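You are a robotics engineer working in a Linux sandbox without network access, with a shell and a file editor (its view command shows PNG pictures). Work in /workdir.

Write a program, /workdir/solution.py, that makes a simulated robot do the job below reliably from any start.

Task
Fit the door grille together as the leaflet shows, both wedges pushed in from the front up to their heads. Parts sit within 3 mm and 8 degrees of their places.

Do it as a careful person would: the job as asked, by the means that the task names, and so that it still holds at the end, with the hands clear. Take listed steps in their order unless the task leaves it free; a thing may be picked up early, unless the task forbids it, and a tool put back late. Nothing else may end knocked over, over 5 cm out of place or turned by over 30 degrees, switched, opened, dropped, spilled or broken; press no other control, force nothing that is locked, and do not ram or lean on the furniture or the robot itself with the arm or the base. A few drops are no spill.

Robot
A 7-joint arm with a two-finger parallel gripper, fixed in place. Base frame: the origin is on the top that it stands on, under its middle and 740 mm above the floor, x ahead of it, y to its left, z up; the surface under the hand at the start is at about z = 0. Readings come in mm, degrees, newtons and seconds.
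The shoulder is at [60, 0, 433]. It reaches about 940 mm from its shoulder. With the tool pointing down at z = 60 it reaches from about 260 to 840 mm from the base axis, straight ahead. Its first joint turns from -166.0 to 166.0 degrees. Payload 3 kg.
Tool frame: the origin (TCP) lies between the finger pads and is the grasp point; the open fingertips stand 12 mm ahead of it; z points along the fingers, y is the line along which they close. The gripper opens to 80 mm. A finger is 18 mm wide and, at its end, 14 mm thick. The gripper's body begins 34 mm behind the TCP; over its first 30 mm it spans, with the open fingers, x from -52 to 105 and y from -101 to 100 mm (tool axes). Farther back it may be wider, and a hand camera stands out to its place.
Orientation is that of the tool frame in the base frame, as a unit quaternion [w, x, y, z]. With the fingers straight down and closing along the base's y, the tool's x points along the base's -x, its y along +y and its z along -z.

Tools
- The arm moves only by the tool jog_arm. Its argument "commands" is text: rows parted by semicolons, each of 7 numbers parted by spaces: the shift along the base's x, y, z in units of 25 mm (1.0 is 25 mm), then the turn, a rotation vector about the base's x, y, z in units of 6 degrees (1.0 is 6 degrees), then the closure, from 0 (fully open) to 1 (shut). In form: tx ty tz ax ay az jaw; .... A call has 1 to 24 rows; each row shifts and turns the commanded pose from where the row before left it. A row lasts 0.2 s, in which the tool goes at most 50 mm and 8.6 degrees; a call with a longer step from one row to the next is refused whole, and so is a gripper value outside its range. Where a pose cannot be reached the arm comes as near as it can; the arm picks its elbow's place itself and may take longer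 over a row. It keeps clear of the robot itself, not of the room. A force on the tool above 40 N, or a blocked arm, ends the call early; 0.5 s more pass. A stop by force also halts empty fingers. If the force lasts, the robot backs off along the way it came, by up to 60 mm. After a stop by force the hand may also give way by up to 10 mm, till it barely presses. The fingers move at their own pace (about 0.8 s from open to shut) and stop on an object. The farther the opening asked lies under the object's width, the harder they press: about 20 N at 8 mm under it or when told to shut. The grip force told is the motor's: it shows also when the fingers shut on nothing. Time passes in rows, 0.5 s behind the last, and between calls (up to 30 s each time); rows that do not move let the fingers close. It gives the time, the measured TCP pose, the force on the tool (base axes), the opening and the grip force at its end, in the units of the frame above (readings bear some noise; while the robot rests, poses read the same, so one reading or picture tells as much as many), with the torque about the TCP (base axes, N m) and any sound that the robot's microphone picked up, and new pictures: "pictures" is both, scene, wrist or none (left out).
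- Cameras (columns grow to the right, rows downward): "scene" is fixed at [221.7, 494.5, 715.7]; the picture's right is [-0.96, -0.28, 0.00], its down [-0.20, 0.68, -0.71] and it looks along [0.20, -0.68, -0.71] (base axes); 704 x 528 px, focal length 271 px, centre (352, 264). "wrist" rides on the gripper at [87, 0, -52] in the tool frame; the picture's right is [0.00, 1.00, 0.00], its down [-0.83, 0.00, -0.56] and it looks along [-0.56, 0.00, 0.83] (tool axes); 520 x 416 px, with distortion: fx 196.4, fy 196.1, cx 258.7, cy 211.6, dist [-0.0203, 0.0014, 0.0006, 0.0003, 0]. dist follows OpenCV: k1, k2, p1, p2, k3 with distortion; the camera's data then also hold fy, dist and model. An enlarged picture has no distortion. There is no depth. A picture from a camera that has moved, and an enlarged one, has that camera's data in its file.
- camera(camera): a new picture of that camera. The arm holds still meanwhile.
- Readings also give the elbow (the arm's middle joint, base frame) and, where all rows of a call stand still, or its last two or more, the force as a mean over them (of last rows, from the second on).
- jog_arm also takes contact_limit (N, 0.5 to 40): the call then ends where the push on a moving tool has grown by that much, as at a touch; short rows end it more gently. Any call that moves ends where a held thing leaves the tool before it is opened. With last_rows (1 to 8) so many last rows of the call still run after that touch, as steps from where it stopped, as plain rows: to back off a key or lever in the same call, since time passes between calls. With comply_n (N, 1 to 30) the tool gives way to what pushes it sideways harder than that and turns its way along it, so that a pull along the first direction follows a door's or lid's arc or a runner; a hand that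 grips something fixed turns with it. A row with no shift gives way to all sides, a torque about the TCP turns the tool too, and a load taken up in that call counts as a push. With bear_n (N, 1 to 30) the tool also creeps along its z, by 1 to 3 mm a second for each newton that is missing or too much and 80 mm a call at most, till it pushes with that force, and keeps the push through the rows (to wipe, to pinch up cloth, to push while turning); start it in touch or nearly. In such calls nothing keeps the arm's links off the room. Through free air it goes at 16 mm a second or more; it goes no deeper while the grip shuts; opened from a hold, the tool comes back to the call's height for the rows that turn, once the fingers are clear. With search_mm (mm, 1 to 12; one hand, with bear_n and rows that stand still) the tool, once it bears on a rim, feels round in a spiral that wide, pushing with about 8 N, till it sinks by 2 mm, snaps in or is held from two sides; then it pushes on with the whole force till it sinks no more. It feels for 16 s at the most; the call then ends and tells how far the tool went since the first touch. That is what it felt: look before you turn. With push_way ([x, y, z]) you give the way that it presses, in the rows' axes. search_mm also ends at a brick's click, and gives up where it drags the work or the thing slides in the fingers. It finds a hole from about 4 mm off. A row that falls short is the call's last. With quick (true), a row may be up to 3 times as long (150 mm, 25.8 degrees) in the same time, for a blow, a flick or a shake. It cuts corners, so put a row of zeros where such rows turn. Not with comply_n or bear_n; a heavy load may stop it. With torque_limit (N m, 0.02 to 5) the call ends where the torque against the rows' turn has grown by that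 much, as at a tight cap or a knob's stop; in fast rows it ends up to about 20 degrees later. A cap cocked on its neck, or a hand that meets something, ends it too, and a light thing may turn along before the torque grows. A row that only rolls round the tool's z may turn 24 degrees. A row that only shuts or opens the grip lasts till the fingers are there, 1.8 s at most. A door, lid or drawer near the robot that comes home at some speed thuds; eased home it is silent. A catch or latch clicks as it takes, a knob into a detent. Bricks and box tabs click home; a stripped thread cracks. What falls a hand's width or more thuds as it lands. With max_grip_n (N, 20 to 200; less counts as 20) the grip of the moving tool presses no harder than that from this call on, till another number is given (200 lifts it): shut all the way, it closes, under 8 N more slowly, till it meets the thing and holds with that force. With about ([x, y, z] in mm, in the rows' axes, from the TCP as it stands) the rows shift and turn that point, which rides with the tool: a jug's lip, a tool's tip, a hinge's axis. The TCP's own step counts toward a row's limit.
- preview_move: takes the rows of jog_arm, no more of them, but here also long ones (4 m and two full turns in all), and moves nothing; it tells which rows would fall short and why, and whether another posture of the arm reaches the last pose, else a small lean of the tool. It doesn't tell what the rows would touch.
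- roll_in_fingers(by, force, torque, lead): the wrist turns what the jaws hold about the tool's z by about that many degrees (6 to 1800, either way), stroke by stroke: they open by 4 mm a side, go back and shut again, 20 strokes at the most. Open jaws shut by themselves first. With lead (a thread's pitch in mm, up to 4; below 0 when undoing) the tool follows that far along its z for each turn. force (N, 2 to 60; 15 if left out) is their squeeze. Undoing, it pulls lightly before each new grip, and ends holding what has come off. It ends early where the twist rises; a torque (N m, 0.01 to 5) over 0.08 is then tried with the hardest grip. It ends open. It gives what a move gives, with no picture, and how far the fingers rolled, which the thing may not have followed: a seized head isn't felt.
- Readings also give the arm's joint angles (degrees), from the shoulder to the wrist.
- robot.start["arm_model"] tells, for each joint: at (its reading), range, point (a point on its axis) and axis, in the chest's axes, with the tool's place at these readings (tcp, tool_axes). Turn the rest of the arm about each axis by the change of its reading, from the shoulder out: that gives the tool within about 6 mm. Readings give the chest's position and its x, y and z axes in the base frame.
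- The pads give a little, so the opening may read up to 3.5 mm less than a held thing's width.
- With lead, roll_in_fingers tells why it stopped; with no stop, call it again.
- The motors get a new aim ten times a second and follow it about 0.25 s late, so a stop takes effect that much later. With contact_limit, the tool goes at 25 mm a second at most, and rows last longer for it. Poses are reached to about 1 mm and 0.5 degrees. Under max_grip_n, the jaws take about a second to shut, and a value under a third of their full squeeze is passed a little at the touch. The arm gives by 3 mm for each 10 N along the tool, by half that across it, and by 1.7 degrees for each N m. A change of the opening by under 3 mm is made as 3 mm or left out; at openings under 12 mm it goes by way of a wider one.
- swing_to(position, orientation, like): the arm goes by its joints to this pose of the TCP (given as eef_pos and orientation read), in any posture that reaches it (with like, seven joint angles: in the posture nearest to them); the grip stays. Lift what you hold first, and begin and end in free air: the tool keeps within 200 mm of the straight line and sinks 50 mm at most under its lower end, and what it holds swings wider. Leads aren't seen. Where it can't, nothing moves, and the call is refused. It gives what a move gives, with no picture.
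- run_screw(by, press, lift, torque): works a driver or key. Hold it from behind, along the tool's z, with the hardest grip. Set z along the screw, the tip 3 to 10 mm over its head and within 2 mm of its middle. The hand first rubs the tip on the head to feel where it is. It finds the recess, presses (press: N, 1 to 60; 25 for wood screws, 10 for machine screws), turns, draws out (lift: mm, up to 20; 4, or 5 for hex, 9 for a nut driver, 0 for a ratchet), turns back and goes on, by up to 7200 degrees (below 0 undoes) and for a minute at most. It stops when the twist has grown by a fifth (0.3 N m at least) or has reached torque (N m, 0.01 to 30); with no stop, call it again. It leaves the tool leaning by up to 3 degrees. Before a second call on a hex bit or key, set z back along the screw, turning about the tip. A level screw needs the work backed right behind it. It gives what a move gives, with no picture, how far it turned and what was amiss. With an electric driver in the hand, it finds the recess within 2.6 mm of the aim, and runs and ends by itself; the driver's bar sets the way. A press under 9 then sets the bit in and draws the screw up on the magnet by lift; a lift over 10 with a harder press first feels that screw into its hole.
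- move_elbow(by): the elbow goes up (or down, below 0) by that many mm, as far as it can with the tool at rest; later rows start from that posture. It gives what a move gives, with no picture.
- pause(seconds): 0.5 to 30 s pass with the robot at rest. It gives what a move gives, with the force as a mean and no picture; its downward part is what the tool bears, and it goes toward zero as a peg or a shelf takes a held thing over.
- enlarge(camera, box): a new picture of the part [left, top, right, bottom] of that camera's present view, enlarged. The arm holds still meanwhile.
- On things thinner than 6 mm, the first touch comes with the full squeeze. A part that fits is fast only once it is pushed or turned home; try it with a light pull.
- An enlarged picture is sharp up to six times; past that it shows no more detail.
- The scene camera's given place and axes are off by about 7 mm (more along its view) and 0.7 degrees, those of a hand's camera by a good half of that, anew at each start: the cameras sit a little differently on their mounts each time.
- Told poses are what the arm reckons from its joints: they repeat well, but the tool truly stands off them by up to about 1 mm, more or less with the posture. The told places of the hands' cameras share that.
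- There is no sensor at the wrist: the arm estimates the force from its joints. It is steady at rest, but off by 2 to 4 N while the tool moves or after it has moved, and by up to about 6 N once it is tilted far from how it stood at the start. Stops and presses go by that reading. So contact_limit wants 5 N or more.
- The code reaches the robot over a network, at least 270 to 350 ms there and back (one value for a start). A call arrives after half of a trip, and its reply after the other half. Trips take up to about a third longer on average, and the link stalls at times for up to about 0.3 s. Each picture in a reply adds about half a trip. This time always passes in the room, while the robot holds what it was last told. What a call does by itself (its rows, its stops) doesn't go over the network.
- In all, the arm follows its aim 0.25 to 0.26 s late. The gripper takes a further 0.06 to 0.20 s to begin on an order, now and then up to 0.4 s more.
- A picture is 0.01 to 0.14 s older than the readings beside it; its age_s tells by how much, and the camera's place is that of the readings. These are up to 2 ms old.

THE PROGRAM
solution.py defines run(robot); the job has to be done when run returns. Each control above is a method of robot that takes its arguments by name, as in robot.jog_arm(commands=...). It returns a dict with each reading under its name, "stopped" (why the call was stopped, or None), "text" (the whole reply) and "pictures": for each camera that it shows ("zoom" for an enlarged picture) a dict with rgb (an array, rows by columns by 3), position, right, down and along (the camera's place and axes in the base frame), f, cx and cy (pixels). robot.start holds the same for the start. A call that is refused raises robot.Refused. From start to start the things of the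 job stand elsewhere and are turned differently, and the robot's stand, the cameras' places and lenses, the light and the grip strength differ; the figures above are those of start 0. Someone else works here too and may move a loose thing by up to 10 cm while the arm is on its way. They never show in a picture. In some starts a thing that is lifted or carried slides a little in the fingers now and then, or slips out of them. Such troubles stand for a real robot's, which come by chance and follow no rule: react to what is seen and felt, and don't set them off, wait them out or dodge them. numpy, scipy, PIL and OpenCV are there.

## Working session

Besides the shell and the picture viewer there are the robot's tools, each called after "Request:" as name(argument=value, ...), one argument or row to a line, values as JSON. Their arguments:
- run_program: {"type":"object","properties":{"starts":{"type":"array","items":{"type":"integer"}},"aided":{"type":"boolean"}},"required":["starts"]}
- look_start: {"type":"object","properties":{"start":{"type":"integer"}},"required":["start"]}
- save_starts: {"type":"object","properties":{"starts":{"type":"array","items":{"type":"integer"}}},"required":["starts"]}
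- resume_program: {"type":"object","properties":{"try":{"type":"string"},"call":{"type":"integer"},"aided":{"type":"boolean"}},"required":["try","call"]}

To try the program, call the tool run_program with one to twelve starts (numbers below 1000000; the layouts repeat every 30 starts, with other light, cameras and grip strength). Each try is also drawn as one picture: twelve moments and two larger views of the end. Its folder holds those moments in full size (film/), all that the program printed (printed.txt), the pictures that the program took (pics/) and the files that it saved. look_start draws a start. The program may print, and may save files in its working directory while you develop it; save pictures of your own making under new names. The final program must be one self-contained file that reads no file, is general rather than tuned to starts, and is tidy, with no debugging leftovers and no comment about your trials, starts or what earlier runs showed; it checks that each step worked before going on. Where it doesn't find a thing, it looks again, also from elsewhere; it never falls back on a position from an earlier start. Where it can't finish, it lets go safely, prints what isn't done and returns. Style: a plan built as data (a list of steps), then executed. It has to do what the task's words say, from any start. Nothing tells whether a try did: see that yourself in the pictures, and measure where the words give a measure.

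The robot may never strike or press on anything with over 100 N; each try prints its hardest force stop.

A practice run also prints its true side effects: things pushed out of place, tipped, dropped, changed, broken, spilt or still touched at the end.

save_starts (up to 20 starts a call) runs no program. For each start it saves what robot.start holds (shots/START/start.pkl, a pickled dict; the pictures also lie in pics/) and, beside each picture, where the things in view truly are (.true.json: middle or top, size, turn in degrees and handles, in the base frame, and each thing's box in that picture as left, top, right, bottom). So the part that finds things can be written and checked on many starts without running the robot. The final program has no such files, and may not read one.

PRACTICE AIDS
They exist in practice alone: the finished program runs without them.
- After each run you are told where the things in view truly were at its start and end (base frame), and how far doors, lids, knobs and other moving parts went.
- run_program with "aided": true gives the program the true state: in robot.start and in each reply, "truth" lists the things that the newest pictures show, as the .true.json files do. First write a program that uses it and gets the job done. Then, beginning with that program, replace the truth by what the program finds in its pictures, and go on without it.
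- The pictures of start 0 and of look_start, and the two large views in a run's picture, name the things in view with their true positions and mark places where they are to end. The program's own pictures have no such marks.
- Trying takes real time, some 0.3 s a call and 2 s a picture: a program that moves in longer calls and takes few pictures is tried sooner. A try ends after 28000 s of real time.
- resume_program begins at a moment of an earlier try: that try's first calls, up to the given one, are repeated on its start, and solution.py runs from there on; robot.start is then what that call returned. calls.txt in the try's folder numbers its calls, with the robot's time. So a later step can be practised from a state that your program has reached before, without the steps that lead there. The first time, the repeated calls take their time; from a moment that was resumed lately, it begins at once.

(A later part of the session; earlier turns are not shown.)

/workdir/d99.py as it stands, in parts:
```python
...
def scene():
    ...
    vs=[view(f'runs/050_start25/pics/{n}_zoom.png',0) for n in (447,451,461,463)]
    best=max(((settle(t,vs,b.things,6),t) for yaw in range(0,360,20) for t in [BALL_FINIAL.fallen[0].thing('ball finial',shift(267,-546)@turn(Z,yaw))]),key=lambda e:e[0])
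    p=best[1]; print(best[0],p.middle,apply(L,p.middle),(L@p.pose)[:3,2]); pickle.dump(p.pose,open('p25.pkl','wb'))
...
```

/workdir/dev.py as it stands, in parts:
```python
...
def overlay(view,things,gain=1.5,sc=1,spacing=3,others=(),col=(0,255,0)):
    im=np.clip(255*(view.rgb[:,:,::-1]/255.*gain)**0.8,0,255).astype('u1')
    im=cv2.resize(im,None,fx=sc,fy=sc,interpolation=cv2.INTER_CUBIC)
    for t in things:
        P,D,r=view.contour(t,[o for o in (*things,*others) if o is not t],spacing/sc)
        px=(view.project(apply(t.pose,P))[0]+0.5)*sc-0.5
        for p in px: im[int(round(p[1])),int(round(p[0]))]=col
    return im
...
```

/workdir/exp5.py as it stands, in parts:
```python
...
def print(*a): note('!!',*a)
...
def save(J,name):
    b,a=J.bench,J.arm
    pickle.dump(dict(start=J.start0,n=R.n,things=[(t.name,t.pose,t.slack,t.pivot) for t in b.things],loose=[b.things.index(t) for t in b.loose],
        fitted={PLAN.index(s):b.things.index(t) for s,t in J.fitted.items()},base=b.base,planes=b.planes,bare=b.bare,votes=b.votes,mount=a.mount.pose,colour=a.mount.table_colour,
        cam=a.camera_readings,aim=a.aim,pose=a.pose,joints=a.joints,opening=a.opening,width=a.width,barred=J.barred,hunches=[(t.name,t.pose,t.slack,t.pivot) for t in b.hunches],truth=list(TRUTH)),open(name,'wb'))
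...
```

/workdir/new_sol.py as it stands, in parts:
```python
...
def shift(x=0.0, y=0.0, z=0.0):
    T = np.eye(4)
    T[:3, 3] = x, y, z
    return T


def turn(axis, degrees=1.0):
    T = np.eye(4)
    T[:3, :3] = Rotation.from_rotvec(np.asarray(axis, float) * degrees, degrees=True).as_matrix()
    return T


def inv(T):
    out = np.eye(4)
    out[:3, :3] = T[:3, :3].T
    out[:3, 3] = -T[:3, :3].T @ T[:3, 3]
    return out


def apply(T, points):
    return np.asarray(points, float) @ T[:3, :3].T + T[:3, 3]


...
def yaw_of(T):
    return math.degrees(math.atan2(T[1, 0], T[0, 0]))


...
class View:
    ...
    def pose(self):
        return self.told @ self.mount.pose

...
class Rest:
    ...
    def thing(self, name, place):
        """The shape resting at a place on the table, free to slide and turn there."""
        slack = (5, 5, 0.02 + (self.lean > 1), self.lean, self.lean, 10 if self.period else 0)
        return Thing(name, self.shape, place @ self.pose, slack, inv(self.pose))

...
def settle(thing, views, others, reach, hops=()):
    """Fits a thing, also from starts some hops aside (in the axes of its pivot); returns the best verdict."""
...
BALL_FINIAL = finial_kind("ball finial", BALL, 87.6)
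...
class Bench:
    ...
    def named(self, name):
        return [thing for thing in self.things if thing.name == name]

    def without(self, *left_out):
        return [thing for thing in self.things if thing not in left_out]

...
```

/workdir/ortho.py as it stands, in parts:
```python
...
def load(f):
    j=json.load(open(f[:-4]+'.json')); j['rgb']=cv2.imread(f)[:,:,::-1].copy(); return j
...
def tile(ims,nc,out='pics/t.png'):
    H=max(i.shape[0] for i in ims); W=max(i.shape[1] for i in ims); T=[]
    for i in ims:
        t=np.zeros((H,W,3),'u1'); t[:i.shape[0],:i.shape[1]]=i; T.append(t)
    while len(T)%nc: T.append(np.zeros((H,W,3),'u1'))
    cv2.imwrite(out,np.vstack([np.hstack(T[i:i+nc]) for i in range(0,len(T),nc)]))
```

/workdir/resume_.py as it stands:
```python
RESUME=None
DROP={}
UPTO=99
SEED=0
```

```bash
cd /workdir && cat src/j_job.py
```

```text
# ---------------------------------------------------------------------------
# The job
# ---------------------------------------------------------------------------

TRIES = 8                                   # setbacks that a step may have
MOVES = 20                                  # moves that a step may take
NUDGES = (*[(0, 0)] * 3, *both_ways(*np.array([(1.5, 0), (0, 1.5), (3, 0), (4.5, 0)])))    # along and across the view
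WEAVE = np.array([(0, 0, 4), *((0, 1.3 * (-1) ** z, z) for z in range(1, -4, -1)), (0, 0, -5)])    # past the shoulders
BEARING = 12                                # newtons with which a part is dragged
ARRIVED, SEATED = 5.0, 2.5                  # millimetres from its seat at which a part is let go, and is passed
MISSED = -3.3                               # a part that goes this far past its seat has met nothing
AS_TAKEN = (0.2, 0.1, 0.02, 0.1, 0.15, 0.1)     # slack of a part in the fingers: along the pads, across them and up
SLIDING, SWINGING = (0.4, 0.1, 1, 0.1, 0.2, 0.1), (0.7, 0.1, 1, 0.1, 1, 0.1)    # of a short part and of a long one
SLIDES = [shift(*way) for way in (*both_ways(3 * X, 3 * Z, 8 * Z), -15 * Z)]
SWINGS = [*SLIDES, *(turn(Y, degrees) for degrees in both_ways(8, 16, 26))]
SIDES = ((90, 55), (60, 45), (120, 45), (270, 35))  # bearings and slants from which the grille is looked over


class Job:
    def __init__(self, robot):
        self.arm = Arm(robot)
        self.bench = Bench(self.arm)
        self.fitted = {}                    # the part that each step has put in its seat
        self.barred = []                    # tool poses that have turned out to be of no use
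        self.move = None                    # the move under way
        self.setbacks = Counter()           # how often each step has gone wrong

    def to_do(self):
        return [step for step in PLAN if step not in self.fitted]

    def choose(self):
        """The next move. If there is none, the parts in question are measured anew."""
        steps = self.to_do()
        for odd in (False, True):
            if move := Planner(self.bench, steps, self.barred, odd).next_move():
                return move
        self.barred.clear()
        for part in [part for part in self.bench.loose if part.name == steps[0].kind.name]:
            self.bench.examine(part)
        raise Setback("there is no way to take it")

    # -- taking and leaving --

    @property
    def kind(self):
        return KINDS[self.move.part.name]

    @property
    def carried(self):
        """The part in the fingers, in the base frame."""
        return replace(self.bench.held, pose=self.arm.pose @ self.bench.held.pose)

    def approach(self, tool, start):
        """Goes to where the way to a tool pose starts; that pose is barred if the arm can't go on to it."""
        with suppress(Blocked):
            if self.bench.travel(start):
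                joints = self.arm.chain.solve(tool, self.arm.joints)
                if joints is None or self.bench.room().links_gap(joints) > -5:
                    return
        self.barred.append(tool)
        raise Setback("there is no free way")

    def grasp(self, part):
        """Comes in along the fingers and closes them on a part. They may touch down a little early."""
        arm, grip, short = self.arm, self.move.grip, 0.0
        tool = part.pose @ grip.pose
        aim = tool @ arm.lag
        if not (arm.line(self.kind.backed(aim), aim @ shift(z=-18), pace=5, contact_limit=10)
                and arm.line(aim, pace=2, contact_limit=10)):
            short = max(1 - (inv(tool) @ arm.pose)[2, 3], 1)
            if short > 3.5:
                self.barred.append(tool)
                self.bench.examined.clear()
                arm.line(self.kind.backed(tool), pace=10)
                raise Setback("the fingers met something")
            arm.line(tool @ shift(z=-short))
        arm.jaws(0)
        if not (EMPTY if grip.landing else grip.width - 4) < arm.width < grip.width + grip.gape + 2.5:
            self.barred.append(tool)
            self.bench.examined.clear()
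            self.let_go(grip.opening)
            raise Setback("the fingers did not close on it")
        self.bench.forget(part)
        level = shift(*tool[:3, 3]) @ turn(Z, yaw_of(tool @ turn(Z, 90)) - 90)
        self.bench.held = Thing(part.name, part.shape, shift(z=short) @ inv(grip.settled), AS_TAKEN,
                                grip.settled @ inv(tool) @ level)

    def reach_for(self, move):
        """Brings the fingers before a part and makes sure of its place; returns the tool pose to go on to."""
        arm, part, self.move = self.arm, move.part, move
        arm.jaws(min(arm.opening, move.grip.opening))
        tool = part.pose @ move.grip.pose
        self.approach(tool, self.kind.backed(tool))
        arm.jaws(move.grip.opening)
        expected = part.pose
        if not self.bench.confirm(part) or (apart(part.pose, expected) > (5, 10)).any():
            raise Setback("it is no longer where it was")
        return part.pose @ move.grip.pose

    def drag(self, move):
        """Bears on a part with the shut finger tips and draws it along, then looks where it has got to."""
        arm, bench = self.arm, self.bench
        way = (move.goal - move.part.pose)[:3, 3]
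        tool = self.reach_for(move)
        self.barred.append(tool)
        arm.line(tool @ shift(z=-12), pace=5, contact_limit=10)
        arm.line(shift(z=-6) @ tool, pace=1.5, contact_limit=6)
        arm.wipe(way, BEARING)
        arm.line(shift(z=15) @ arm.aim, pace=5)
        bench.forget(move.part)
        bench.add_loose(move.laid)
        bench.examine(move.laid)

    def take(self, move):
        """Grips a part and lifts it clear. One that is half way in its seat is set straight there and drawn out."""
        arm, part, tool = self.arm, move.part, self.reach_for(move)
        way_out, pace = [shift(z=self.kind.rise) @ tool], 5
        if move.laid is None and half_in(part, move.goal):
            out, pace = self.kind.entries[-1], 2
            farthest = ((apply(inv(move.goal), part.corners) - part.shape.corners) @ unit(out)).max() * unit(out)
            way_out = [move.goal @ shift(*offset) @ move.grip.pose for offset in (farthest, out)]
        if not arm.reaches(self.kind.backed(tool), tool, *way_out):
            self.barred.append(tool)
            raise Setback("the arm does not reach it that way")
        self.bench.hunches += [part, *(Thing(part.name, part.shape, move.goal @ shift(*share * self.kind.entries[-1]),
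                                             (2, 2, 4, 1, 1, 3)) for share in (0, 0.4, 0.8) if not move.laid)]
        self.grasp(part)
        if not arm.line(*way_out, pace=pace, contact_limit=20):
            self.barred.append(tool)
            arm.line(tool, pace=2, contact_limit=10)
            self.let_go(move.grip.opening)
            raise Setback("it did not come up")

    def let_go(self, opening, sweep=None):
        """Opens the fingers and draws them back. With a sweep, their tips first push the part over."""
        arm, held, self.bench.held = self.arm, self.bench.held, None
        arm.jaws(min(max(opening, arm.width + 8), 80))
        if sweep is not None:
            rise = min(0.8 * apply(arm.pose, held.corners)[:, 2].max() - apply(arm.pose, 12 * Z)[2], 12) * Z
            arm.line(shift(*rise) @ arm.aim, shift(*sweep + rise) @ arm.aim, pace=4, contact_limit=10)
        arm.line(self.kind.backed(arm.aim), pace=10)

    def sight(self, base=None):
        """Measures how the part sits in the fingers and, in the same pictures, the thing that takes it.

        Tells whether the part shows in them."""
        if self.arm.width < EMPTY:
            raise Slip()
        views, bases = self.bench.pictures(self.carried), [base] if base else []
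        slack, hops = (SWINGING, SWINGS) if self.kind.long else (SLIDING, SLIDES)
        part, slid = self.carried, replace(self.carried, slack=slack)
        others = [thing for thing in self.bench.things if base is None or thing.name != base.name]
        if verdict(part, views, [*others, *bases]) is None:
            fit(bases, views, [*others, part], reaches=(2, 1.5, 1, 0.7, 0.5, 0.5))
            return False
        fit([part, *bases], views, others)
        score = verdict(part, views, [*others, *bases]) or 0.0
        slid_score = settle(slid, views, [*others, *bases], 3, hops)
        if max(score, slid_score) < LIKELY:
            raise Setback("it does not sit in the fingers as it should")
        if slid_score > (1.03 if self.kind.long else 1.15) * score + 0.03:
            part = slid
        self.bench.held.pose = inv(self.arm.pose) @ part.pose
        return True

    def set_down(self, goal, part, blind):
        """Brings the part in the fingers to a pose on the bench, from which it settles as the part given."""
        arm, bench, above = self.arm, self.bench, shift(z=self.kind.rise)
        self.approach(goal @ self.move.grip.settled, above @ goal @ inv(bench.held.pose))
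        if not blind:
            self.sight()
        tool = goal @ inv(bench.held.pose) @ arm.lag
        arm.line(above @ tool, shift(z=-2) @ tool, pace=2, contact_limit=8)
        fall = (part.middle - apply(goal, part.shape.middle)) * (1, 1, 0)
        self.let_go(self.move.grip.parting, 20 * unit(fall) if np.linalg.norm(fall) > 12 else None)
        bench.add_loose(part)
        if not bench.confirm(part):
            raise Setback("it did not stay where it was set down")

    def lay_down(self):
        """Lowers whatever is in the fingers onto free table, or else where it is, and lets go."""
        arm, bench = self.arm, self.bench
        hang = np.linalg.norm(bench.held.corners, axis=1).max()
        spots = bench.spots(self.carried, self.kind.fallen[0])
        with suppress(Setback):
            any(bench.travel(place @ shift(z=hang + 20) @ DOWN) for _, place in spots[:24:3])
        arm.line(shift(z=15 - arm.aim[2, 3]) @ arm.aim, pace=3, contact_limit=8)
        self.let_go(arm.width + 14)

    def unload(self):
        """Frees the hand: puts the part back where it was taken, or else down on the table."""
        self.arm.wait()
        if self.arm.width < EMPTY:
            self.bench.held = None
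        if self.bench.held and not self.move.grip.landing and not half_in(self.move.part, self.move.goal):
            with suppress(Setback):
                self.set_down(self.move.part.pose, self.move.part, False)
            self.arm.wait()
        if self.bench.held and self.arm.width >= EMPTY:
            self.lay_down()
        self.bench.held = None

    # -- fitting --

    def feel_for_middle(self, base, in_base):
        """Touches the posts with a rail from the front and from behind, and corrects the frame's place by that."""
        arm, aim, seat, touches = self.arm, self.arm.aim, base.pose @ in_base, []
        for way in both_ways(6 * seat[:3, 1]):
            arm.line(shift(*way) @ aim, pace=1.5, contact_limit=10)
            touches.append(twist(inv(seat) @ self.carried.pose))
        base.pose = seat @ untwist(np.mean(touches, 0) * (0, 1, 0, 0, 0, 1)) @ inv(in_base)

    def press_home(self, kind, base, in_base):
        """Takes the part in the fingers down its way in, with new aims until it has reached its seat.

        The third aim is where the seat was known to be before the pictures of this move."""
        arm, lag, out, known = self.arm, np.eye(4), unit(kind.entries[-1]), base.pose

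        def go(*offsets, pace=2.0, force=kind.push):
            tools = [base.pose @ in_base @ shift(*offset) @ inv(self.bench.held.pose) @ lag for offset in offsets]
            return arm.line(*tools, pace=pace, contact_limit=force)

        def line_up():
            nonlocal lag
            for offset in kind.entries:
                if not go(offset, pace=5):
                    raise Setback("it met something on its way in")
                self.sight(base)
                lag = arm.lag
                go(offset)

        def clears_shoulders(offset):
            self.feel_for_middle(base, in_base)
            go(*(offset + Z * kind.shoulders + WEAVE), pace=1.3, force=16)
            self.sight()
            return angle(self.carried.pose[:3, 2], Z) < 1.5

        line_up()
        for count, (along, across) in enumerate(NUDGES, 1):
            base.pose = known if count == 3 else base.pose
            sideways = unit(np.cross(out, self.bench.held.pose[:3, :3].T @ arm.camera[:3, 2]))
            aside = along * np.cross(sideways, out) + across * sideways
            if not kind.shoulders:
                go(kind.entries[-1] + aside, aside - 4 * out)
            elif go(kind.entries[-1] + aside, Z * (kind.shoulders + 4) + aside) and clears_shoulders(aside * X):
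                go(Z * kind.drop + aside * X)
            if arm.width < EMPTY:
                raise Slip()
            short = twist(inv(base.pose @ in_base @ shift(z=kind.drop)) @ self.carried.pose)[:3] @ out
            if MISSED < short < (SEATED if kind.drop else ARRIVED):
                return
            if kind.shoulders:
                self.sight()
                go(Z * max(kind.shoulders, kind.drop + short), pace=1.5, force=20)
            if not go(kind.entries[-1], pace=5, force=20):
                return
            if not self.sight(base):
                line_up()
        raise Setback("it did not go into its seat")

    def insert(self, step):
        """Brings the part in the fingers to its seat. One that slips out on its way in may still have got there."""
        bench, goal = self.bench, self.move.goal
        base = replace(bench.named(step.onto.name)[0], slack=(1.5, 1.5, 0.03, 0.02, 0.02, 0.3), pivot=np.eye(4))
        in_base = inv(base.pose) @ goal
        self.approach(goal @ shift(z=step.kind.drop) @ self.move.grip.pose,
                      goal @ shift(*step.kind.entries[0]) @ inv(bench.held.pose))
        with suppress(Slip):
            self.press_home(step.kind, base, in_base)
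        self.let_go(self.move.grip.parting)
        self.fitted[step] = Thing(step.kind.name, step.kind.shape, goal)
        bench.things.append(self.fitted[step])
        correction = base.pose @ in_base @ inv(goal)
        borne = [part for other, part in self.fitted.items() if step.onto in (GRILLE_FRAME, other.onto)]
        for thing in (*bench.named(step.onto.name), *borne):
            thing.pose = correction @ thing.pose

    # -- checking --

    def look_over(self, step, views, play):
        """A fitted part as these pictures show it, in its seat or part way out; None if they don't show it.

        They may show it a little to the side, by some play."""
        part, out = self.fitted[step], unit(step.kind.entries[-1])
        slack = (*np.maximum(play, 2.2 * np.abs(out)), 0.05, 0.05, step.kind.spin)
        offsets = [*(shift(*k * out) for k in (0, 5, 10, 16, 24)), *step.kind.lookalikes]
        trials = [replace(part, pose=part.pose @ offset, slack=slack, pivot=inv(offset)) for offset in offsets]
        scores = [settle(trial, views, self.bench.without(part), 2) for trial in trials]
        best = np.argmax(np.multiply(scores, [1.3, 1, 1, 1, 1, *[1.15] * len(step.kind.lookalikes)]))
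        return trials[best] if settle(trials[best], views, self.bench.without(part), 1.5) > SURE else None

    def inspect(self, step, views):
        """Makes sure that a part is in its seat, looking from other sides where there is doubt.

        One that is not counts as loose again."""
        part, sightings = self.fitted[step], []
        askew = 6 if self.setbacks[step] < TRIES - 3 else 20
        for side in (None, *SIDES):
            pictures = [self.bench.close_up(part, *side)] if side else views
            seen = self.look_over(step, pictures, 0.6 if side else 0.2)
            if seen and apart(part.pose, seen.pose)[1] < askew and (
                    twist(inv(part.pose) @ seen.pose)[:3] @ unit(step.kind.entries[-1]) < SEATED):
                return
            sightings += [seen] if seen and side else []
            if len(sightings) > 1:
                break
        self.bench.forget(self.fitted.pop(step))
        if sightings:
            self.bench.add_loose(sightings[-1])
        raise Setback(f"the {step.what} is not in its seat")

    def review(self, kinds):
        """Looks over all fitted parts of some kinds."""
        steps = [step for step in self.fitted if step.kind in kinds]
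        corners = np.concatenate([self.fitted[step].corners for step in steps])
        views = [self.bench.look_at(corners, *side, 260) for side in SIDES[1:3]]
        for step in steps:
            self.inspect(step, views)

    # -- the steps --

    def explore(self):
        """Gets to know the bench, from other sides if it fails."""
        for aside in (0, 35, -35):
            self.bench = Bench(self.arm)
            try:
                self.bench.explore([step.kind for step in PLAN], aside)
                return
            except Setback as setback:
                print(f"looking round: {setback}")
        raise Setback("the bench could not be made out")

    def advance(self, step):
        """Makes one move towards a step's end, and checks it."""
        near, wanted = self.arm.pose[:3, 3] if self.move else self.bench.base[:3, 3], self.to_do()
        if self.bench.held:
            self.unload()
        self.bench.restock([later.kind for later in wanted], near)
        if self.bench.missing([step.kind]):
            self.setbacks[step] += TRIES // 2
            raise Setback("it is not to be found")
        move = self.choose()
        if not move.grip.width:
            self.drag(move)
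        elif move.laid:
            self.take(move)
            self.set_down(move.goal, move.laid, bool(move.grip.landing))
        else:
            self.take(move)
            self.insert(step)
            self.inspect(step, self.bench.pictures(self.fitted[step]))
            if step.review:
                self.review(step.review)

    def carry_out(self):
        """Works through the plan in its order; a part found out of its seat comes up again."""
        moves, setbacks = Counter(), self.setbacks
        while steps := self.to_do():
            step = steps[0]
            if moves[step] >= MOVES or setbacks[step] >= TRIES:
                raise Setback(f"the {step.what} could not be fitted")
            moves[step] += 1
            try:
                self.advance(step)
            except (Setback, self.arm.robot.Refused) as setback:
                print(f"{step.what}: {setback}")
                setbacks[step] += 1

    def withdraw(self):
        """Leaves the hand empty and in free air."""
        with suppress(Setback):
            if self.bench.held:
                self.unload()
        with suppress(Setback):
            self.bench.get_clear()

    def run(self):
        try:
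            self.explore()
            self.carry_out()
        except (Setback, self.arm.robot.Refused) as reason:
            print(f"Stopped: {reason}")
        self.withdraw()
        left = [step.what for step in self.to_do()]
        print(f"Not fitted: {', '.join(left)}." if left else "The grille is together.")


def run(robot):
    Job(robot).run()
```

```bash
cd /workdir && cat src/d_kin.py src/e_arm.py; cat d48.py; tail -80 runs/050_start25/calls.txt | cut -c1-200
```

```text
# ---------------------------------------------------------------------------
# The arm's joints
# ---------------------------------------------------------------------------

DOWN = np.diag([-1.0, 1.0, -1.0, 1.0])      # fingers straight down, camera towards the base's -x
WRIST = np.array([(-125, 52), (-165, 55), (-215, 56)])      # balls round the arm: place on the tool's z, radius
FOREARM = np.array([(0, 0, 58), (0, 45, 62), (0, 85, 62), (-60, 85, 52), (-120, 75, 52), (-70, 10, 52),
                    (-170, 35, 62), (-230, 0, 66), (-300, 0, 66)])  # places along joints 5 and 6, radius


class Chain:
    """Forward and inverse kinematics, with the upper arm and the forearm rolled as little as may be."""

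    STIFF = np.array([0, 0, 4, 0, 1, 0, 0])

    def __init__(self, start):
        model = start["arm_model"]
        chest = shift(*start["chest position"])
        chest[:3, :3] = np.transpose(start["chest axes"])
        tool = shift(*model["tcp"])
        tool[:3, :3] = Rotation.from_matrix(np.transpose(model["tool_axes"])).as_matrix()
        self.tool = chest @ tool
        self.at = np.array(model["at"], float)
        self.points = apply(chest, model["point"])
        self.axes = unit(np.array(model["axis"], float) @ chest[:3, :3].T)
        self.cross = np.array([np.cross(np.eye(3), axis) for axis in self.axes])
        self.low, self.high = np.transpose(model["range"]) + [[8, 5, 8, 34, 8, 8, 10], [-8, -5, -8, -2, -8, -8, -10]]

    def forward(self, joints):
        """The tool's pose, and a point on each joint's axis with its direction."""
        change = np.radians(joints - self.at)[:, None, None]
        turns = np.eye(3) + np.sin(change) * self.cross + (1 - np.cos(change)) * (self.cross @ self.cross)
        T, step, points, axes = np.eye(4), np.eye(4), np.empty((7, 3)), np.empty((7, 3))
        for i, (R, point, axis) in enumerate(zip(turns, self.points, self.axes)):
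            points[i], axes[i] = T[:3, :3] @ point + T[:3, 3], T[:3, :3] @ axis
            step[:3, :3], step[:3, 3] = R, point - R @ point
            T = T @ step
        return T @ self.tool, points, axes

    def solve(self, pose, near=None):
        """Joint angles that reach a pose, or None. From a posture near, the arm gets there with the least motion."""
        low, high = self.low, self.high
        if near is None:
            wrist = apply(pose, [0, 0, -200]) - self.points[0]
            joints = np.array([math.degrees(math.atan2(wrist[1], wrist[0])), 15, 0, 120, 0, 45, 0])
            left = inv(self.forward(joints)[0]) @ pose
            joints[6] = math.degrees(math.atan2(left[1, 0] - left[0, 1], left[0, 0] + left[1, 1]))
        else:
            joints, low, high = np.array(near, float), np.minimum(low, near - 0.5), np.maximum(high, near + 0.5)
        for _ in range(30):
            tool, points, axes = self.forward(joints)
            miss = np.r_[(pose - tool)[:3, 3] / 300, Rotation.from_matrix((pose @ tool.T)[:3, :3]
                         - np.outer(pose[:3, 3], tool[:3, 3])).as_rotvec()]
            J = np.c_[np.cross(axes, tool[:3, 3] - points) / 300, axes].T
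            u, gains, v = np.linalg.svd(J)
            step = np.degrees((miss @ u * gains / (gains ** 2 + 1e-4)) @ v[:6])
            if near is None:
                step -= v[6] * (v[6] @ (self.STIFF * (joints + step))) / (v[6] @ (self.STIFF * v[6]) + 0.2)
            if np.abs(miss).max() < 2e-4 and np.abs(step).max() < 0.3:
                if near is None:
                    joints[6] = (joints[6] - low[6] + 20) % 360 + low[6] - 20
                return joints if ((joints >= low) & (joints <= high)).all() else None
            joints += step * min(1, (30 if near is None else 15) / np.abs(step).max())
        return None


@cache
def hand_boxes(opening):
    """The hand as boxes in the tool frame: lower and upper corners."""
    w = opening / 2
    fingers = [[(-9, w, -7), (9, w + 14.5, 12)], [(-10.5, w + 8, -20), (10.5, w + 20, -7)],
               [(-11, w + 11, -34), (11, w + 26, -20)]]
    mirrored = [[(low[0], -high[1], low[2]), (high[0], -low[1], high[2])] for low, high in fingers]
    body = [[(-23, -104, -100), (23, 104, -32)], [(-31, -100, -102), (31, 100, -55)],
            [(-53, -28, -92), (0, 28, -47)], [(87, -21, -80), (112, 21, -39)],
            [(69, -21, -90), (100, 21, -51)], [(0, -12, -108), (90, 12, -66)], [(-26, -95, -145), (26, 95, -100)]]
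    return np.array(fingers + mirrored + body, float)


def hand_shape(opening):
    shape = Shape()
    for low, high in hand_boxes(opening)[:7]:
        shape.box(*(high - low + 1)[:2], low[2], high[2] + 0.5, DARK, *((high + low) / 2)[:2], edged=False)
    return shape


def box_gaps(columns, boxes):
    """For each box, how far it stays from the nearest of some points, given as columns (40 mm at most)."""
    low, high = boxes.transpose(1, 2, 0)[..., None].astype(np.float32, order="C")
    columns = columns.compress(((columns > low.min(1) - 40) & (columns < high.max(1) + 40)).all(0), 1)
    outside = np.abs(columns[:, None] - (low + high) / 2) - (high - low) / 2
    return (np.sqrt((np.maximum(outside, 0) ** 2).sum(0)) + np.minimum(outside.max(0), 0)).min(1, initial=40)


def between(a, b, spacing):
    """Poses along the straight way from a to b."""
    way = way_between(a, b)
    count = math.ceil((apart(a, b) * (1, 2)).max() / spacing) + 1
    return [shift(*(a[:3, 3] + k * way[:3])) @ turn(way[3:], k) @ shift(*-a[:3, 3]) @ a
            for k in np.linspace(0, 1, count)]


class Room:
    """Everything the arm has to keep off: points on things, and planes such as the table top."""

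    LEAST = np.array([0.5, 0.5, 1.0])       # gaps that the fingers, the hand's body and a load must keep

    def __init__(self, chain, cloud, planes):
        self.chain, self.cloud, self.tree, self.planes = chain, cloud, cKDTree(cloud), np.array(planes, float)
        self.columns = np.vstack([cloud.T, np.ones(len(cloud))]).astype(np.float32, order="C")

    def box_gaps(self, pose, boxes):
        normals, offsets = self.planes[:, :3], self.planes[:, 3]
        to_planes = (apply(pose, boxes.mean(1)) @ normals.T + offsets
                     - (boxes[:, 1] - boxes[:, 0]) / 2 @ np.abs(normals @ pose[:3, :3]).T)
        return np.minimum(box_gaps(inv(pose)[:3].astype(np.float32) @ self.columns, boxes), to_planes.min(1))

    def gaps(self, pose, opening, load=None):
        """How far the fingers, the hand's body and a load, given in the tool frame, stay from everything."""
        hand = self.box_gaps(pose, hand_boxes(opening))
        carried = 40 if load is None else self.box_gaps(pose @ load.pose, load.shape.bounds[None])[0]
        return np.array([hand[:6].min(), hand[6:].min(), carried])

    def links_gap(self, joints):
        """How far the wrist and the forearm stay from everything. A straight wrist may be rolled any way."""
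        tool, points, axes = self.chain.forward(joints)
        centres = np.concatenate([apply(tool, WRIST[:, :1] * Z), points[4] + FOREARM[:, :2] @ axes[4:6]])
        room = np.c_[self.tree.query(centres)[0], centres @ self.planes[:, :3].T + self.planes[:, 3]]
        doubt = FOREARM[:, 1] / 2 * max(0, 1 - abs(joints[5]) / 25)
        return (room.min(1) - np.r_[WRIST[:, 1], FOREARM[:, 2] + doubt]).min()

    def toll(self, poses, opening, load=None, least=LEAST, joints=None):
        """How awkward it is to pass through these poses in straight lines: infinite where it can't be done."""
        if any((self.gaps(pose, opening, load) < least).any() for pose in poses):
            return math.inf
        passed = [pose for a, b in pairwise([poses[0], *poses]) for pose in between(a, b, 12)[1:]]
        gaps, bend = np.min([self.gaps(pose, opening, load) for pose in (poses[0], *passed)], 0), 0.0
        if (gaps < least).any():
            return math.inf
        for pose in poses:
            before, joints = joints, self.chain.solve(pose, joints)
            if joints is None or (gap := self.links_gap(joints)) < 0:
                return math.inf
            bend = max(bend, abs(joints[4]) - 50, 2 * abs(joints[2]) - 50, 60 - 4 * gap,
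                       0 if before is None else 2 * np.abs(joints - before).max() - 50)
        return ((3, 14) - gaps[:2]).clip(0) @ (0.3, 0.2) + ((1, 4) - gaps[:2]).clip(0) @ (6, 2) + bend / 15

    def swing_is_free(self, first, last, opening, load=None, leeway=0):
        """Whether the joints can go straight from one posture to the other."""
        path = np.linspace(first, last, int((np.abs(last - first) * (4, 4, 4, 4, 2, 2, 1)).max() / 9) + 2)
        margins = 16 - leeway + 14 * np.sin(np.linspace(0, np.pi, len(path))) * min(1, len(path) / 12)
        return all(self.gaps(self.chain.forward(joints)[0], opening, load).min() >= margin
                   and self.links_gap(joints) >= 5 - leeway for joints, margin in zip(path, margins))


# ---------------------------------------------------------------------------
# Moving the arm and taking pictures
# ---------------------------------------------------------------------------

EMPTY = 2.0                                 # an opening under which the fingers hold nothing


class Setback(Exception):
    """A move or a check went wrong; the step has to be looked at anew."""


class Slip(Setback):
    def __init__(self):
        super().__init__("it has left the fingers")


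class Blocked(Setback):
    def __init__(self):
        super().__init__("the arm was stopped on its way")


class Arm:
    """The robot's calls in terms of poses. aim is the commanded pose, pose the measured one."""

    def __init__(self, robot):
        self.robot, self.chain = robot, Chain(robot.start)
        self.mount = Mount((4, 4, 4, 0.5, 0.5, 0.5))
        self.opening = 80.0
        self.note(robot.start)
        self.aim = self.pose
        self.lens = View(robot.start["pictures"]["wrist"], self.mount)
        self.camera_readings = [twist(inv(self.pose) @ self.lens.told)]

    @property
    def camera(self):
        """The wrist camera's told place in the tool frame."""
        return untwist(np.median(self.camera_readings, 0))

    @property
    def span(self):
        """How far the fingers stand apart."""
        return max(self.opening, self.width)

    @property
    def lag(self):
        """Where the aim lies as seen from the measured pose; it stays about the same while the arm goes on."""
        return inv(self.pose) @ self.aim

    def note(self, reply):
        """Takes over a reply's readings; tells whether the call ran to its end."""
        self.pose = shift(*reply["eef_pos"])
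        self.pose[:3, :3] = Rotation.from_quat(np.roll(reply["orientation"], -1)).as_matrix()
        self.joints, self.width = np.array(reply["joint angles"], float), reply["grip_width"]
        self.force = np.array(reply["ft_force"], float)
        if reply["stopped"]:
            self.aim = self.pose
            if "left the tool" in reply["stopped"]:
                raise Slip()
        return not reply["stopped"]

    def rows(self, steps):
        return ";".join(" ".join(f"{v:.5f}" for v in (*step[:3] / 25, *step[3:] / 6, 1 - self.opening / 80))
                        for step in steps)

    def jog(self, steps, **options):
        return all(self.note(self.robot.jog_arm(commands=self.rows(steps[i:i + 24]), pictures="none", **options))
                   for i in range(0, len(steps), 24))

    def line(self, *goals, pace=25.0, **options):
        """Goes straight from pose to pose, pace mm a row; tells whether it got there unhindered."""
        steps = []
        for goal in goals:
            count = max(1, math.ceil((apart(self.aim, goal) / (pace, 5)).max()))
            steps += [way_between(self.aim, goal) / count] * count
            self.aim = goal
        return self.jog(steps, **options)

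    def wipe(self, way, force):
        """Goes a level way while bearing down with a force."""
        self.line(shift(*way) @ self.aim, pace=max(4, np.linalg.norm(way) / 23), bear_n=force, push_way=[0, 0, -1],
                  contact_limit=2 * force)
        self.aim = self.pose

    def reaches(self, *goals):
        """Whether the robot itself expects to get through these poses."""
        steps = [way_between(a, b) for a, b in pairwise([self.aim, *goals])]
        return "fall short" not in self.robot.preview_move(commands=self.rows(steps))["text"]

    def swing(self, last):
        """Goes by the joints to a posture, or along the same way by short straight lines."""
        goal = self.chain.forward(last)[0]
        quaternion = np.roll(Rotation.from_matrix(goal[:3, :3]).as_quat(), 1)
        try:
            reply = self.robot.swing_to(position=goal[:3, 3].tolist(), orientation=quaternion.tolist(),
                                        like=last.tolist())
        except self.robot.Refused:
            postures = np.linspace(self.joints, last, 2 + int(np.abs(last - self.joints).max() / 10))
            return self.line(*(self.chain.forward(joints)[0] for joints in postures[1:]))
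        self.aim = goal
        return self.note(reply)

    def jaws(self, opening):
        if opening != self.opening:
            self.opening = float(opening)
            self.jog([np.zeros(6)])

    def wait(self):
        self.note(self.robot.pause(seconds=1.5))

    def view(self, points=None):
        """A picture from the wrist, enlarged to the part that shows these points if that gains anything."""
        box = None
        if points is not None:
            self.lens.told = self.pose @ self.camera
            box = self.lens.box_around(points)
        reply = self.robot.camera(camera="wrist") if box is None else self.robot.enlarge(camera="wrist", box=box)
        view = View(reply["pictures"]["wrist" if box is None else "zoom"], self.mount)
        self.camera_readings.append(twist(inv(self.pose) @ view.told))
        self.pose = view.told @ inv(self.camera)
        view.hand = [Thing("hand", hand_shape(self.width), self.pose)]
        return view

    def pad_views(self):
        """Pictures of the open finger tips, with the camera placed in the tool frame."""
        views = [self.view(apply(self.pose, piece.corners * (2, 1, 2))) for piece in PADS.pieces]
        for view in views:
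            view.told, view.hand = self.camera, []
        return views

    def facing(self, point, distance, yaw, tilt):
        """The tool pose from which the wrist camera looks at a point."""
        pose = turn(Z, yaw) @ turn(Y, tilt) @ DOWN
        return shift(*(point - apply(pose @ self.camera, Z * distance))) @ pose
from d35 import *
def views_at(d,lo,hi,state):
    J,fs,view=bench_of(d,state); VW=pickle.load(open(d+'/views.pkl','rb')); out=[]
    for k,(n,pose,w,j) in enumerate(VW):
        if lo<=n<=hi: v=view(fs[k],w); v.scenery=list(J.bench.things); v.n=n; out.append(v)
    return J,out
def state_before(d,n): return max(os.path.basename(f) for f in glob.glob(d+'/state[0-9][0-9][0-9].pkl') if int(f[-7:-4])<n)
def pm(v,k): return cv2.cvtColor((v.paints[k]*255).astype('u1'),8)
if __name__=='__main__':
  ims=[]
  for d,lo,hi,name in (('runs/028_start1',348,351,'bud finial'),('runs/028_start4',129,131,'beaded picket')):
    J,vs=views_at(d,lo,hi,state_before(d,lo)); b=J.bench; p=[t for t in b.loose if t.name==name][0]; o=b.without(p)
    print(settle(p,vs,o,4,hops_on_table(p)),[np.round(support(v,p,o),2) for v in vs])
    for v in vs:
        pts=apply(p.pose,p.shape.skin[:,0]); vis=~v.hidden(pts,b.things)&v.shows(v.project(pts)[0]); c=v.colours-v.mount.table_colour
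        print(np.percentile(c[v.index(pts[vis])],[10,50,90],axis=0))
        ims+=[overlay(v,[p],1.1,others=o),pm(v,GREY),pm(v,TABLE)]
  tile(ims,3)
368 755.2 s jog_arm
369 756.6 s jog_arm
370 757.9 s jog_arm
371 764.0 s jog_arm
372 765.6 s jog_arm
373 767.4 s swing_to
374 768.6 s jog_arm
375 769.8 s jog_arm
376 770.1 s enlarge
377 771.8 s jog_arm
378 773.5 s jog_arm
379 773.8 s enlarge
380 775.4 s jog_arm
381 779.3 s jog_arm
382 780.5 s jog_arm
383 782.5 s jog_arm
384 782.9 s enlarge
385 786.6 s swing_to
386 791.2 s jog_arm
387 791.6 s enlarge
388 792.3 s preview_move
389 794.9 s jog_arm
390 797.8 s jog_arm
391 799.2 s jog_arm
392 800.4 s jog_arm
393 803.5 s jog_arm
394 805.8 s pause
395 812.8 s swing_to
396 814.0 s jog_arm
397 814.3 s enlarge
398 820.8 s swing_to
399 821.1 s enlarge
400 827.2 s swing_to
401 828.5 s jog_arm
402 828.8 s enlarge
403 830.5 s jog_arm
404 833.7 s swing_to
405 834.9 s jog_arm
406 835.2 s enlarge
407 850.1 s jog_arm
408 855.0 s swing_to
409 855.2 s enlarge
410 858.2 s swing_to
411 859.5 s jog_arm
412 859.8 s enlarge
413 875.3 s jog_arm
414 881.7 s swing_to
415 882.0 s enlarge
416 889.4 s swing_to
417 889.8 s enlarge
418 904.6 s jog_arm
419 904.9 s enlarge
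420 908.5 s swing_to
421 909.7 s jog_arm
422 910.0 s enlarge
423 926.1 s jog_arm
424 930.0 s swing_to
425 931.3 s jog_arm
426 931.6 s enlarge
427 933.3 s jog_arm
428 940.3 s swing_to
429 940.6 s enlarge
430 957.5 s swing_to
431 958.8 s jog_arm
432 959.1 s enlarge
433 960.8 s jog_arm
434 964.0 s swing_to
435 965.2 s jog_arm
436 965.6 s enlarge
437 981.5 s jog_arm
438 986.3 s swing_to
439 986.6 s enlarge
440 989.6 s swing_to
441 991.0 s jog_arm
442 991.4 s enlarge
443 1007.4 s jog_arm
444 1013.8 s swing_to
445 1014.1 s enlarge
446 1021.4 s swing_to
447 1021.8 s enlarge
```

```bash
cd /workdir && ls runs/050_start25 runs/050_start25/film; ls runs/050_start25/pics | tail -40 | tr '\n' ' '; cat d35.py; python - <<'E'
from PIL import Image
ims=[Image.open(f'runs/050_start25/pics/{n}_zoom.png') for n in (409,412,447,451,461,463)]
w,h=ims[0].size
M=Image.new('RGB',(3*w,2*h))
for i,m in enumerate(ims): M.paste(m.resize((w,h)),(i%3*w,i//3*h))
M.save('m25.png'); print(M.size)
E
```

```text
runs/050_start25:
calls.txt
film
film.png
pics
printed.txt
solution.py

runs/050_start25/film:
00_0s.png
01_30s.png
02_74s.png
03_133s.png
04_170s.png
05_248s.png
06_315s.png
07_446s.png
08_553s.png
09_686s.png
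10_958s.png
11_1022s.png
428_zoom.json 428_zoom.png 431_zoom.json 431_zoom.png 442_zoom.json 442_zoom.png 444_zoom.json 444_zoom.png 447_zoom.json 447_zoom.png 451_zoom.json 451_zoom.png 455_zoom.json 455_zoom.png 458_zoom.json 458_zoom.png 461_zoom.json 461_zoom.png 463_zoom.json 463_zoom.png 466_zoom.json 466_zoom.png 469_zoom.json 469_zoom.png 473_zoom.json 473_zoom.png 476_zoom.json 476_zoom.png 480_zoom.json 480_zoom.png 484_zoom.json 484_zoom.png 487_zoom.json 487_zoom.png 490_zoom.json 490_zoom.png 494_zoom.json 494_zoom.png 496_zoom.json 496_zoom.png from dev import *
from types import SimpleNamespace as NS
def bench_of(d,state='state_end.pkl'):
    W=pickle.load(open(f'{d}/{state}','rb')); m=Mount((1,)*6,W['mount'],W['colour']); cam=untwist(np.median(W['cam'],0))
    vs=[]
    for f in sorted(glob.glob(d+'/pics/*.png'),key=lambda f:int(os.path.basename(f).split('_')[0])):
        if '/000_' in f: continue
        vs.append(f)
    def view(f,w=80):
        v=View(load(f),m); v.name=os.path.basename(f); v.hand=[Thing('h',hand_shape(w),v.told@inv(cam))]; return v
    J=Job(NS(start=W['start'])); b,a=J.bench,J.arm
    SHAPES={k.name:k.shape for k in (*KINDS.values(),GRILLE_FRAME,LEAFLET_STAND,*HOLDERS)}; SHAPES['stand']=STAND
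    b.things=[Thing(n,SHAPES[n],p,s,v) for n,p,s,v in W['things']]; b.loose=[b.things[i] for i in W['loose']]
    J.fitted={PLAN[k]:b.things[i] for k,i in W['fitted'].items()}; b.base,b.planes,b.bare,b.votes=W['base'],W['planes'],W['bare'],W.get('votes'); J.truth=W.get('truth')
    b.hunches=[Thing(n,SHAPES[n],p,s,v) for n,p,s,v in W.get('hunches',())]
    a.mount=m; a.lens.mount=m; a.camera_readings,a.aim,a.pose,a.joints,a.opening,a.width,J.barred=(W[k] for k in 'cam aim pose joints opening width barred'.split())
    return J,vs,view
if __name__=='__main__':
  ims=[]
  for s in (5,8):
    J,fs,view=bench_of(f'runs/025_start{s}'); b=J.bench; vs=[view(f) for f in fs[-4:]]
    T={5:(21,-646,133),8:(506,-7,-125)}[s]; rest=LEAFLET_STAND.rests[0]; t=rest.thing('l',shift(*T[:2])@turn(Z,T[2]))
    print(s,'true',settle(t,vs,b.things,10),[np.round(support(v,t,b.things),2) for v in vs],t.middle,yaw_of(t.pose))
    for k in (1,4):
        print([(round(float(p),2),pl[:2,3].round()) for p,pl in proposals(vs[:k],b.things,rest,b.places(b.base[:3,3],450,8),yaw_of(b.base),5)])
        print([(round(float(sc),2),th.middle.round(),round(yaw_of(th.pose))) for sc,th in b.sightings(LEAFLET_STAND,[rest],vs[:k],b.base[:3,3],450,1)])
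    v=vs[1]; ims+=[overlay(v,[t],gain=1),cv2.cvtColor((v.paints[PAPER]*255).astype('u1'),8)]
    pts=apply(t.pose,LEAFLET.skin[::20,0]); print(np.percentile((v.colours-v.mount.table_colour)[v.index(pts)],[25,50,75],axis=0))
  tile(ims,2)Traceback (most recent call last):
  File "<stdin>", line 2, in <module>
    fp = builtins.open(filename, "rb")
FileNotFoundError: [Errno 2] No such file or directory: 'runs/050_start25/pics/409_zoom.png'
```

View /workdir/m25.png

```text
The path /workdir/m25.png does not exist. Please provide a valid path.
```

```bash
cd /workdir && ls runs/050_start25/pics/*.png | xargs -n1 basename | tr '\n' ' '; python - <<'E'
from PIL import Image
ims=[Image.open(f'runs/050_start25/pics/{n}_zoom.png') for n in (442,444,447,451,461,463)]
w,h=ims[0].size
M=Image.new('RGB',(3*w,2*h))
for i,m in enumerate(ims): M.paste(m.resize((w,h)),(i%3*w,i//3*h))
M.save('m25.png'); print(M.size)
E
```

```text
000_scene.png 000_wrist.png 002_wrist.png 005_zoom.png 006_zoom.png 007_zoom.png 010_zoom.png 011_zoom.png 012_zoom.png 014_zoom.png 015_zoom.png 017_zoom.png 019_zoom.png 020_zoom.png 021_zoom.png 025_wrist.png 028_zoom.png 031_zoom.png 033_zoom.png 036_zoom.png 039_zoom.png 041_zoom.png 044_zoom.png 050_zoom.png 057_zoom.png 059_zoom.png 062_zoom.png 064_zoom.png 066_zoom.png 072_zoom.png 073_wrist.png 088_zoom.png 089_zoom.png 092_zoom.png 094_zoom.png 098_zoom.png 099_zoom.png 112_zoom.png 113_zoom.png 116_zoom.png 117_zoom.png 123_zoom.png 124_zoom.png 127_zoom.png 128_zoom.png 140_zoom.png 141_zoom.png 145_zoom.png 146_zoom.png 151_zoom.png 152_zoom.png 156_zoom.png 157_zoom.png 168_zoom.png 169_zoom.png 172_zoom.png 173_zoom.png 179_zoom.png 180_zoom.png 184_zoom.png 185_zoom.png 196_wrist.png 197_zoom.png 200_wrist.png 201_zoom.png 208_wrist.png 209_zoom.png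 213_zoom.png 214_zoom.png 217_zoom.png 220_zoom.png 231_zoom.png 234_zoom.png 239_zoom.png 242_zoom.png 244_zoom.png 253_zoom.png 257_zoom.png 262_zoom.png 264_zoom.png 266_zoom.png 277_zoom.png 280_zoom.png 286_zoom.png 289_zoom.png 298_zoom.png 302_zoom.png 307_zoom.png 309_zoom.png 311_zoom.png 313_zoom.png 318_zoom.png 319_zoom.png 329_zoom.png 330_wrist.png 333_zoom.png 334_wrist.png 340_zoom.png 341_zoom.png 345_zoom.png 347_zoom.png 349_zoom.png 351_zoom.png 354_zoom.png 356_zoom.png 358_zoom.png 361_zoom.png 372_zoom.png 375_zoom.png 380_zoom.png 384_zoom.png 395_zoom.png 398_zoom.png 403_zoom.png 408_zoom.png 420_zoom.png 423_zoom.png 428_zoom.png 431_zoom.png 442_zoom.png 444_zoom.png 447_zoom.png 451_zoom.png 455_zoom.png 458_zoom.png 461_zoom.png 463_zoom.png 466_zoom.png 469_zoom.png 473_zoom.png 476_zoom.png 480_zoom.png 484_zoom.png 487_zoom.png 490_zoom.png 494_zoom.png 496_zoom.png (1560, 834)
```

View /workdir/m25.png

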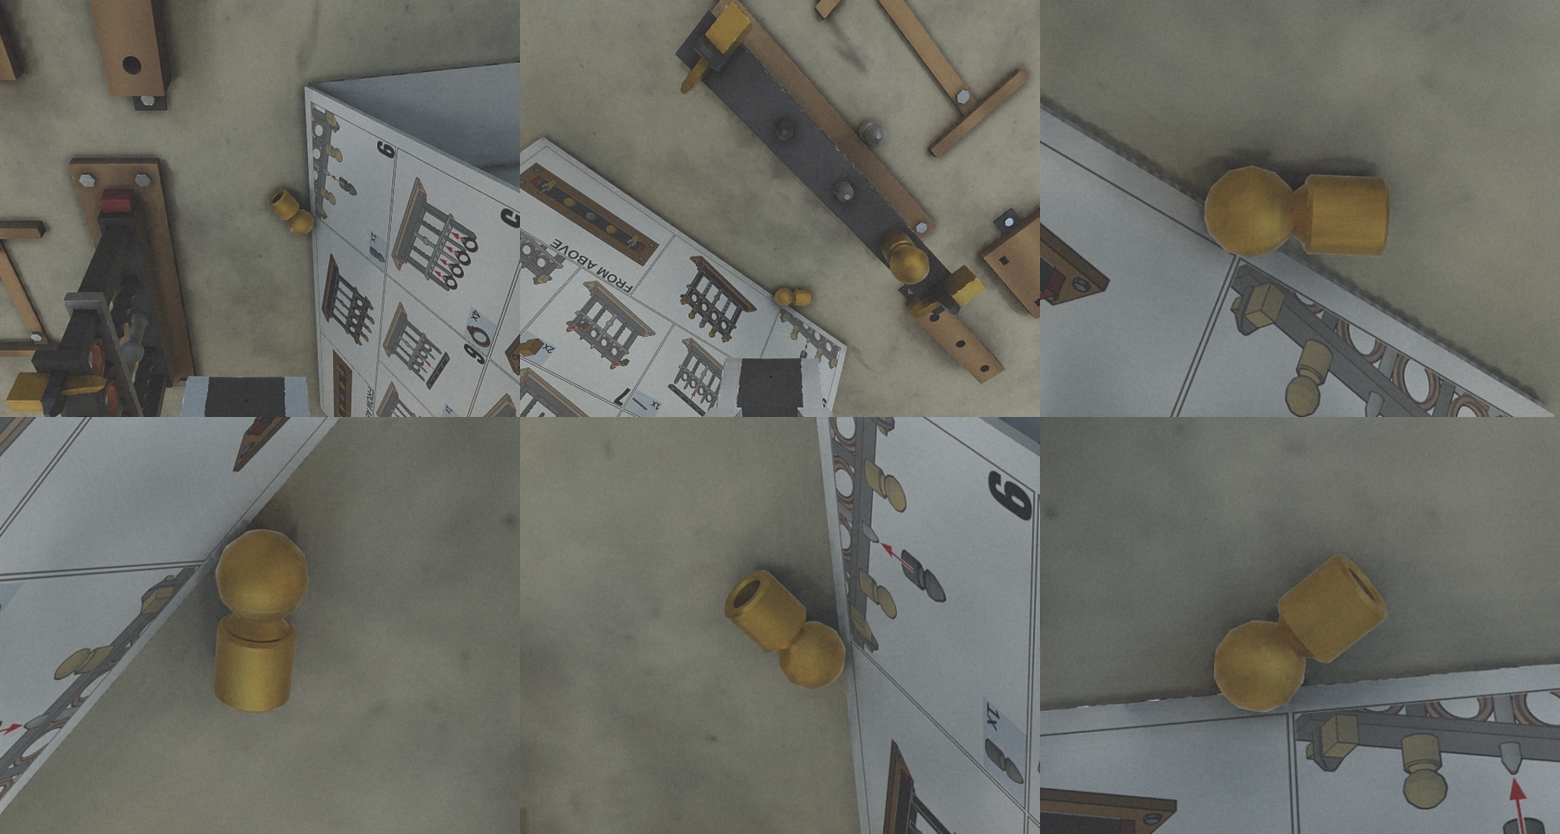

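```bash
cd /workdir && export OMP_NUM_THREADS=1 OPENBLAS_NUM_THREADS=1 && cat dev.py | head -60; cat mk.sh; cat > d100.py <<'E'
from d99 import *
J,view=scene(); b=J.bench; L=inv(b.base)
vs=[view(f'runs/050_start25/pics/{n}_zoom.png',0) for n in (442,444,447,451,461,463)]
lf=b.named('leaflet')[0]; f=b.named('frame')[0]
for v in vs: v.scenery=None
best=max(((settle(t,vs,b.without(lf),8),t) for dy in (0,10,20,30) for da in (-6,0,6) for t in [replace(lf,pose=lf.pose@shift(0,-dy)@turn(Z,da))]),key=lambda e:e[0])
print(best[0],best[1].middle,yaw_of(best[1].pose), lf.middle, yaw_of(lf.pose)); pickle.dump(best[1].pose,open('lf25.pkl','wb'))
lf.pose=best[1].pose
p=BALL_FINIAL.fallen[0].thing('ball finial',np.eye(4)); p.pose=pickle.load(open('p25.pkl','rb'))
print(apply(inv(lf.pose),p.corners).max(0), (inv(lf.pose)@p.pose)[:3,2], apply(L,p.middle), apply(L,lf.corners), yaw_of(b.base))
tile([overlay(v,[p,lf,f],1.1) for v in vs],3)
E
python d100.py; ls -t *.png | head -3
```

```text
import json,glob,sys,pickle,time,os
for _f in sorted(glob.glob('/workdir/src/*.py')): exec(compile(open(_f).read(),_f,'exec'))
from ortho import load,tile,ortho
np.set_printoptions(precision=2,suppress=True,linewidth=180)
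def overlay(view,things,gain=1.5,sc=1,spacing=3,others=(),col=(0,255,0)):
    im=np.clip(255*(view.rgb[:,:,::-1]/255.*gain)**0.8,0,255).astype('u1')
    im=cv2.resize(im,None,fx=sc,fy=sc,interpolation=cv2.INTER_CUBIC)
    for t in things:
        P,D,r=view.contour(t,[o for o in (*things,*others) if o is not t],spacing/sc)
        px=(view.project(apply(t.pose,P))[0]+0.5)*sc-0.5
        for p in px: im[int(round(p[1])),int(round(p[0]))]=col
    return im
def label(im,s):
    cv2.putText(im,str(s),(5,18),0,0.55,(0,255,255),1); return im
SH={'twisted picket':TWISTED,'beaded picket':BEADED,'slotted rail':SLOTTED,'cap rail':CAP,'copper ring':RING,'brass wedge':WEDGE,'ball finial':BALL,'bud finial':BUD,'leaflet':LEAFLET}
def truth(s):
    T=json.load(open(f'/workdir/shots/{s%30}/pics/000_scene.true.json'))['things']
    out=[]
    for t in T:
        if t['name'] in SH:
            sh=SH[t['name']]; p=shift(*t['centre'][:2],t['centre'][2]-sh.bounds[1,2]/2)@turn(Z,t['yaw'])
            if t['name']=='slotted rail' and t['tilt']>20: p=shift(*t['centre'])@turn(Z,t['yaw'])@turn(X,-t['tilt'])@shift(z=-4)
            out.append(Thing(t['name'],sh,p))
    b=[t for t in out if t.name=='beaded picket'][0]; F=shift(z=-8)@b.pose@shift(235,-35)
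    if not any(t.name=='leaflet' for t in out): out.append(Thing('leaflet',LEAFLET,F@shift(-100,287)))
    return [Thing('frame',FRAME,F),Thing('rack',RACK,F@shift(-290,35)),Thing('tray',TRAY,F@shift(-280,-95)),Thing('rest',REST,F@shift(0,-131))]+out
DATA={int(d.split('start')[1]):d for d in glob.glob('/workdir/runs/01[12]_start*')}
def views_of(s,mount):
    d=DATA[s]; log,F=pickle.load(open(d+'/log.pkl','rb')); out=[]
    for f in sorted(glob.glob(d+'/pics/*.png')):
        if '000_' in f: continue
        v=View(load(f),mount); v.name=os.path.basename(f)[:-4]
        k=min(range(len(log)),key=lambda i:np.abs(log[i][1]-v.told).sum()+1e-6*i)
        v.tool=log[k][0]; v.width=log[k][3]; v.hand=[Thing('hand',hand_shape(v.width),v.tool)]; out.append(v)
    return out

def _on_plane(self, pixels, z):
    rays = np.concatenate([(pixels - self.c) / self.f, np.ones_like(pixels[..., :1])], -1) @ self.pose[:3, :3].T
    return self.pose[:3, 3] + rays * ((z - self.pose[2, 3]) / np.minimum(rays[..., 2:], -1e-3))
View.on_plane=_on_plane
#!/bin/bash
# mk.sh [state.pkl] : dev build, optionally resuming from a saved state
cd /workdir
python - "$@" <<'PY'
import sys,pickle
if len(sys.argv)>1:
    d=open(sys.argv[1],'rb').read(); W=pickle.loads(d); print('resume at call',W['n'])
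    import zlib,base64; s=f"import zlib,base64\nRESUME=zlib.decompress(base64.b64decode({base64.b64encode(zlib.compress(d))!r}))\n"
else: s='RESUME=None\n'
import os; open('resume_.py','w').write(s+'DROP='+os.environ.get('DROP','{}')+'\nUPTO='+os.environ.get('UPTO','99')+'\nSEED='+os.environ.get('SEED','0')+'\n')
PY
./build.sh exp5.py resume_.py
0.26835883710320557 [ 121.1 -553.9  132.5] 145.33670581335988 [ 116.5 -566.5  132.5] 141.06678956578585
[-95.8 -92.7  21.8] [0.6 0.8 0.1] [-103.6  142.6   10.4] [[ 211.7  215.1   -2.5]
 [ 211.1  218.    -2.5]
 [-202.1  142.8    1.2]
 [-201.5  139.9    1.1]
 [ 187.8  359.3  263.8]
 [ 187.3  362.2  263.8]
 [-225.9  287.   267.5]
 [-225.4  284.1  267.4]] 135.0243924018404
m25.png
```

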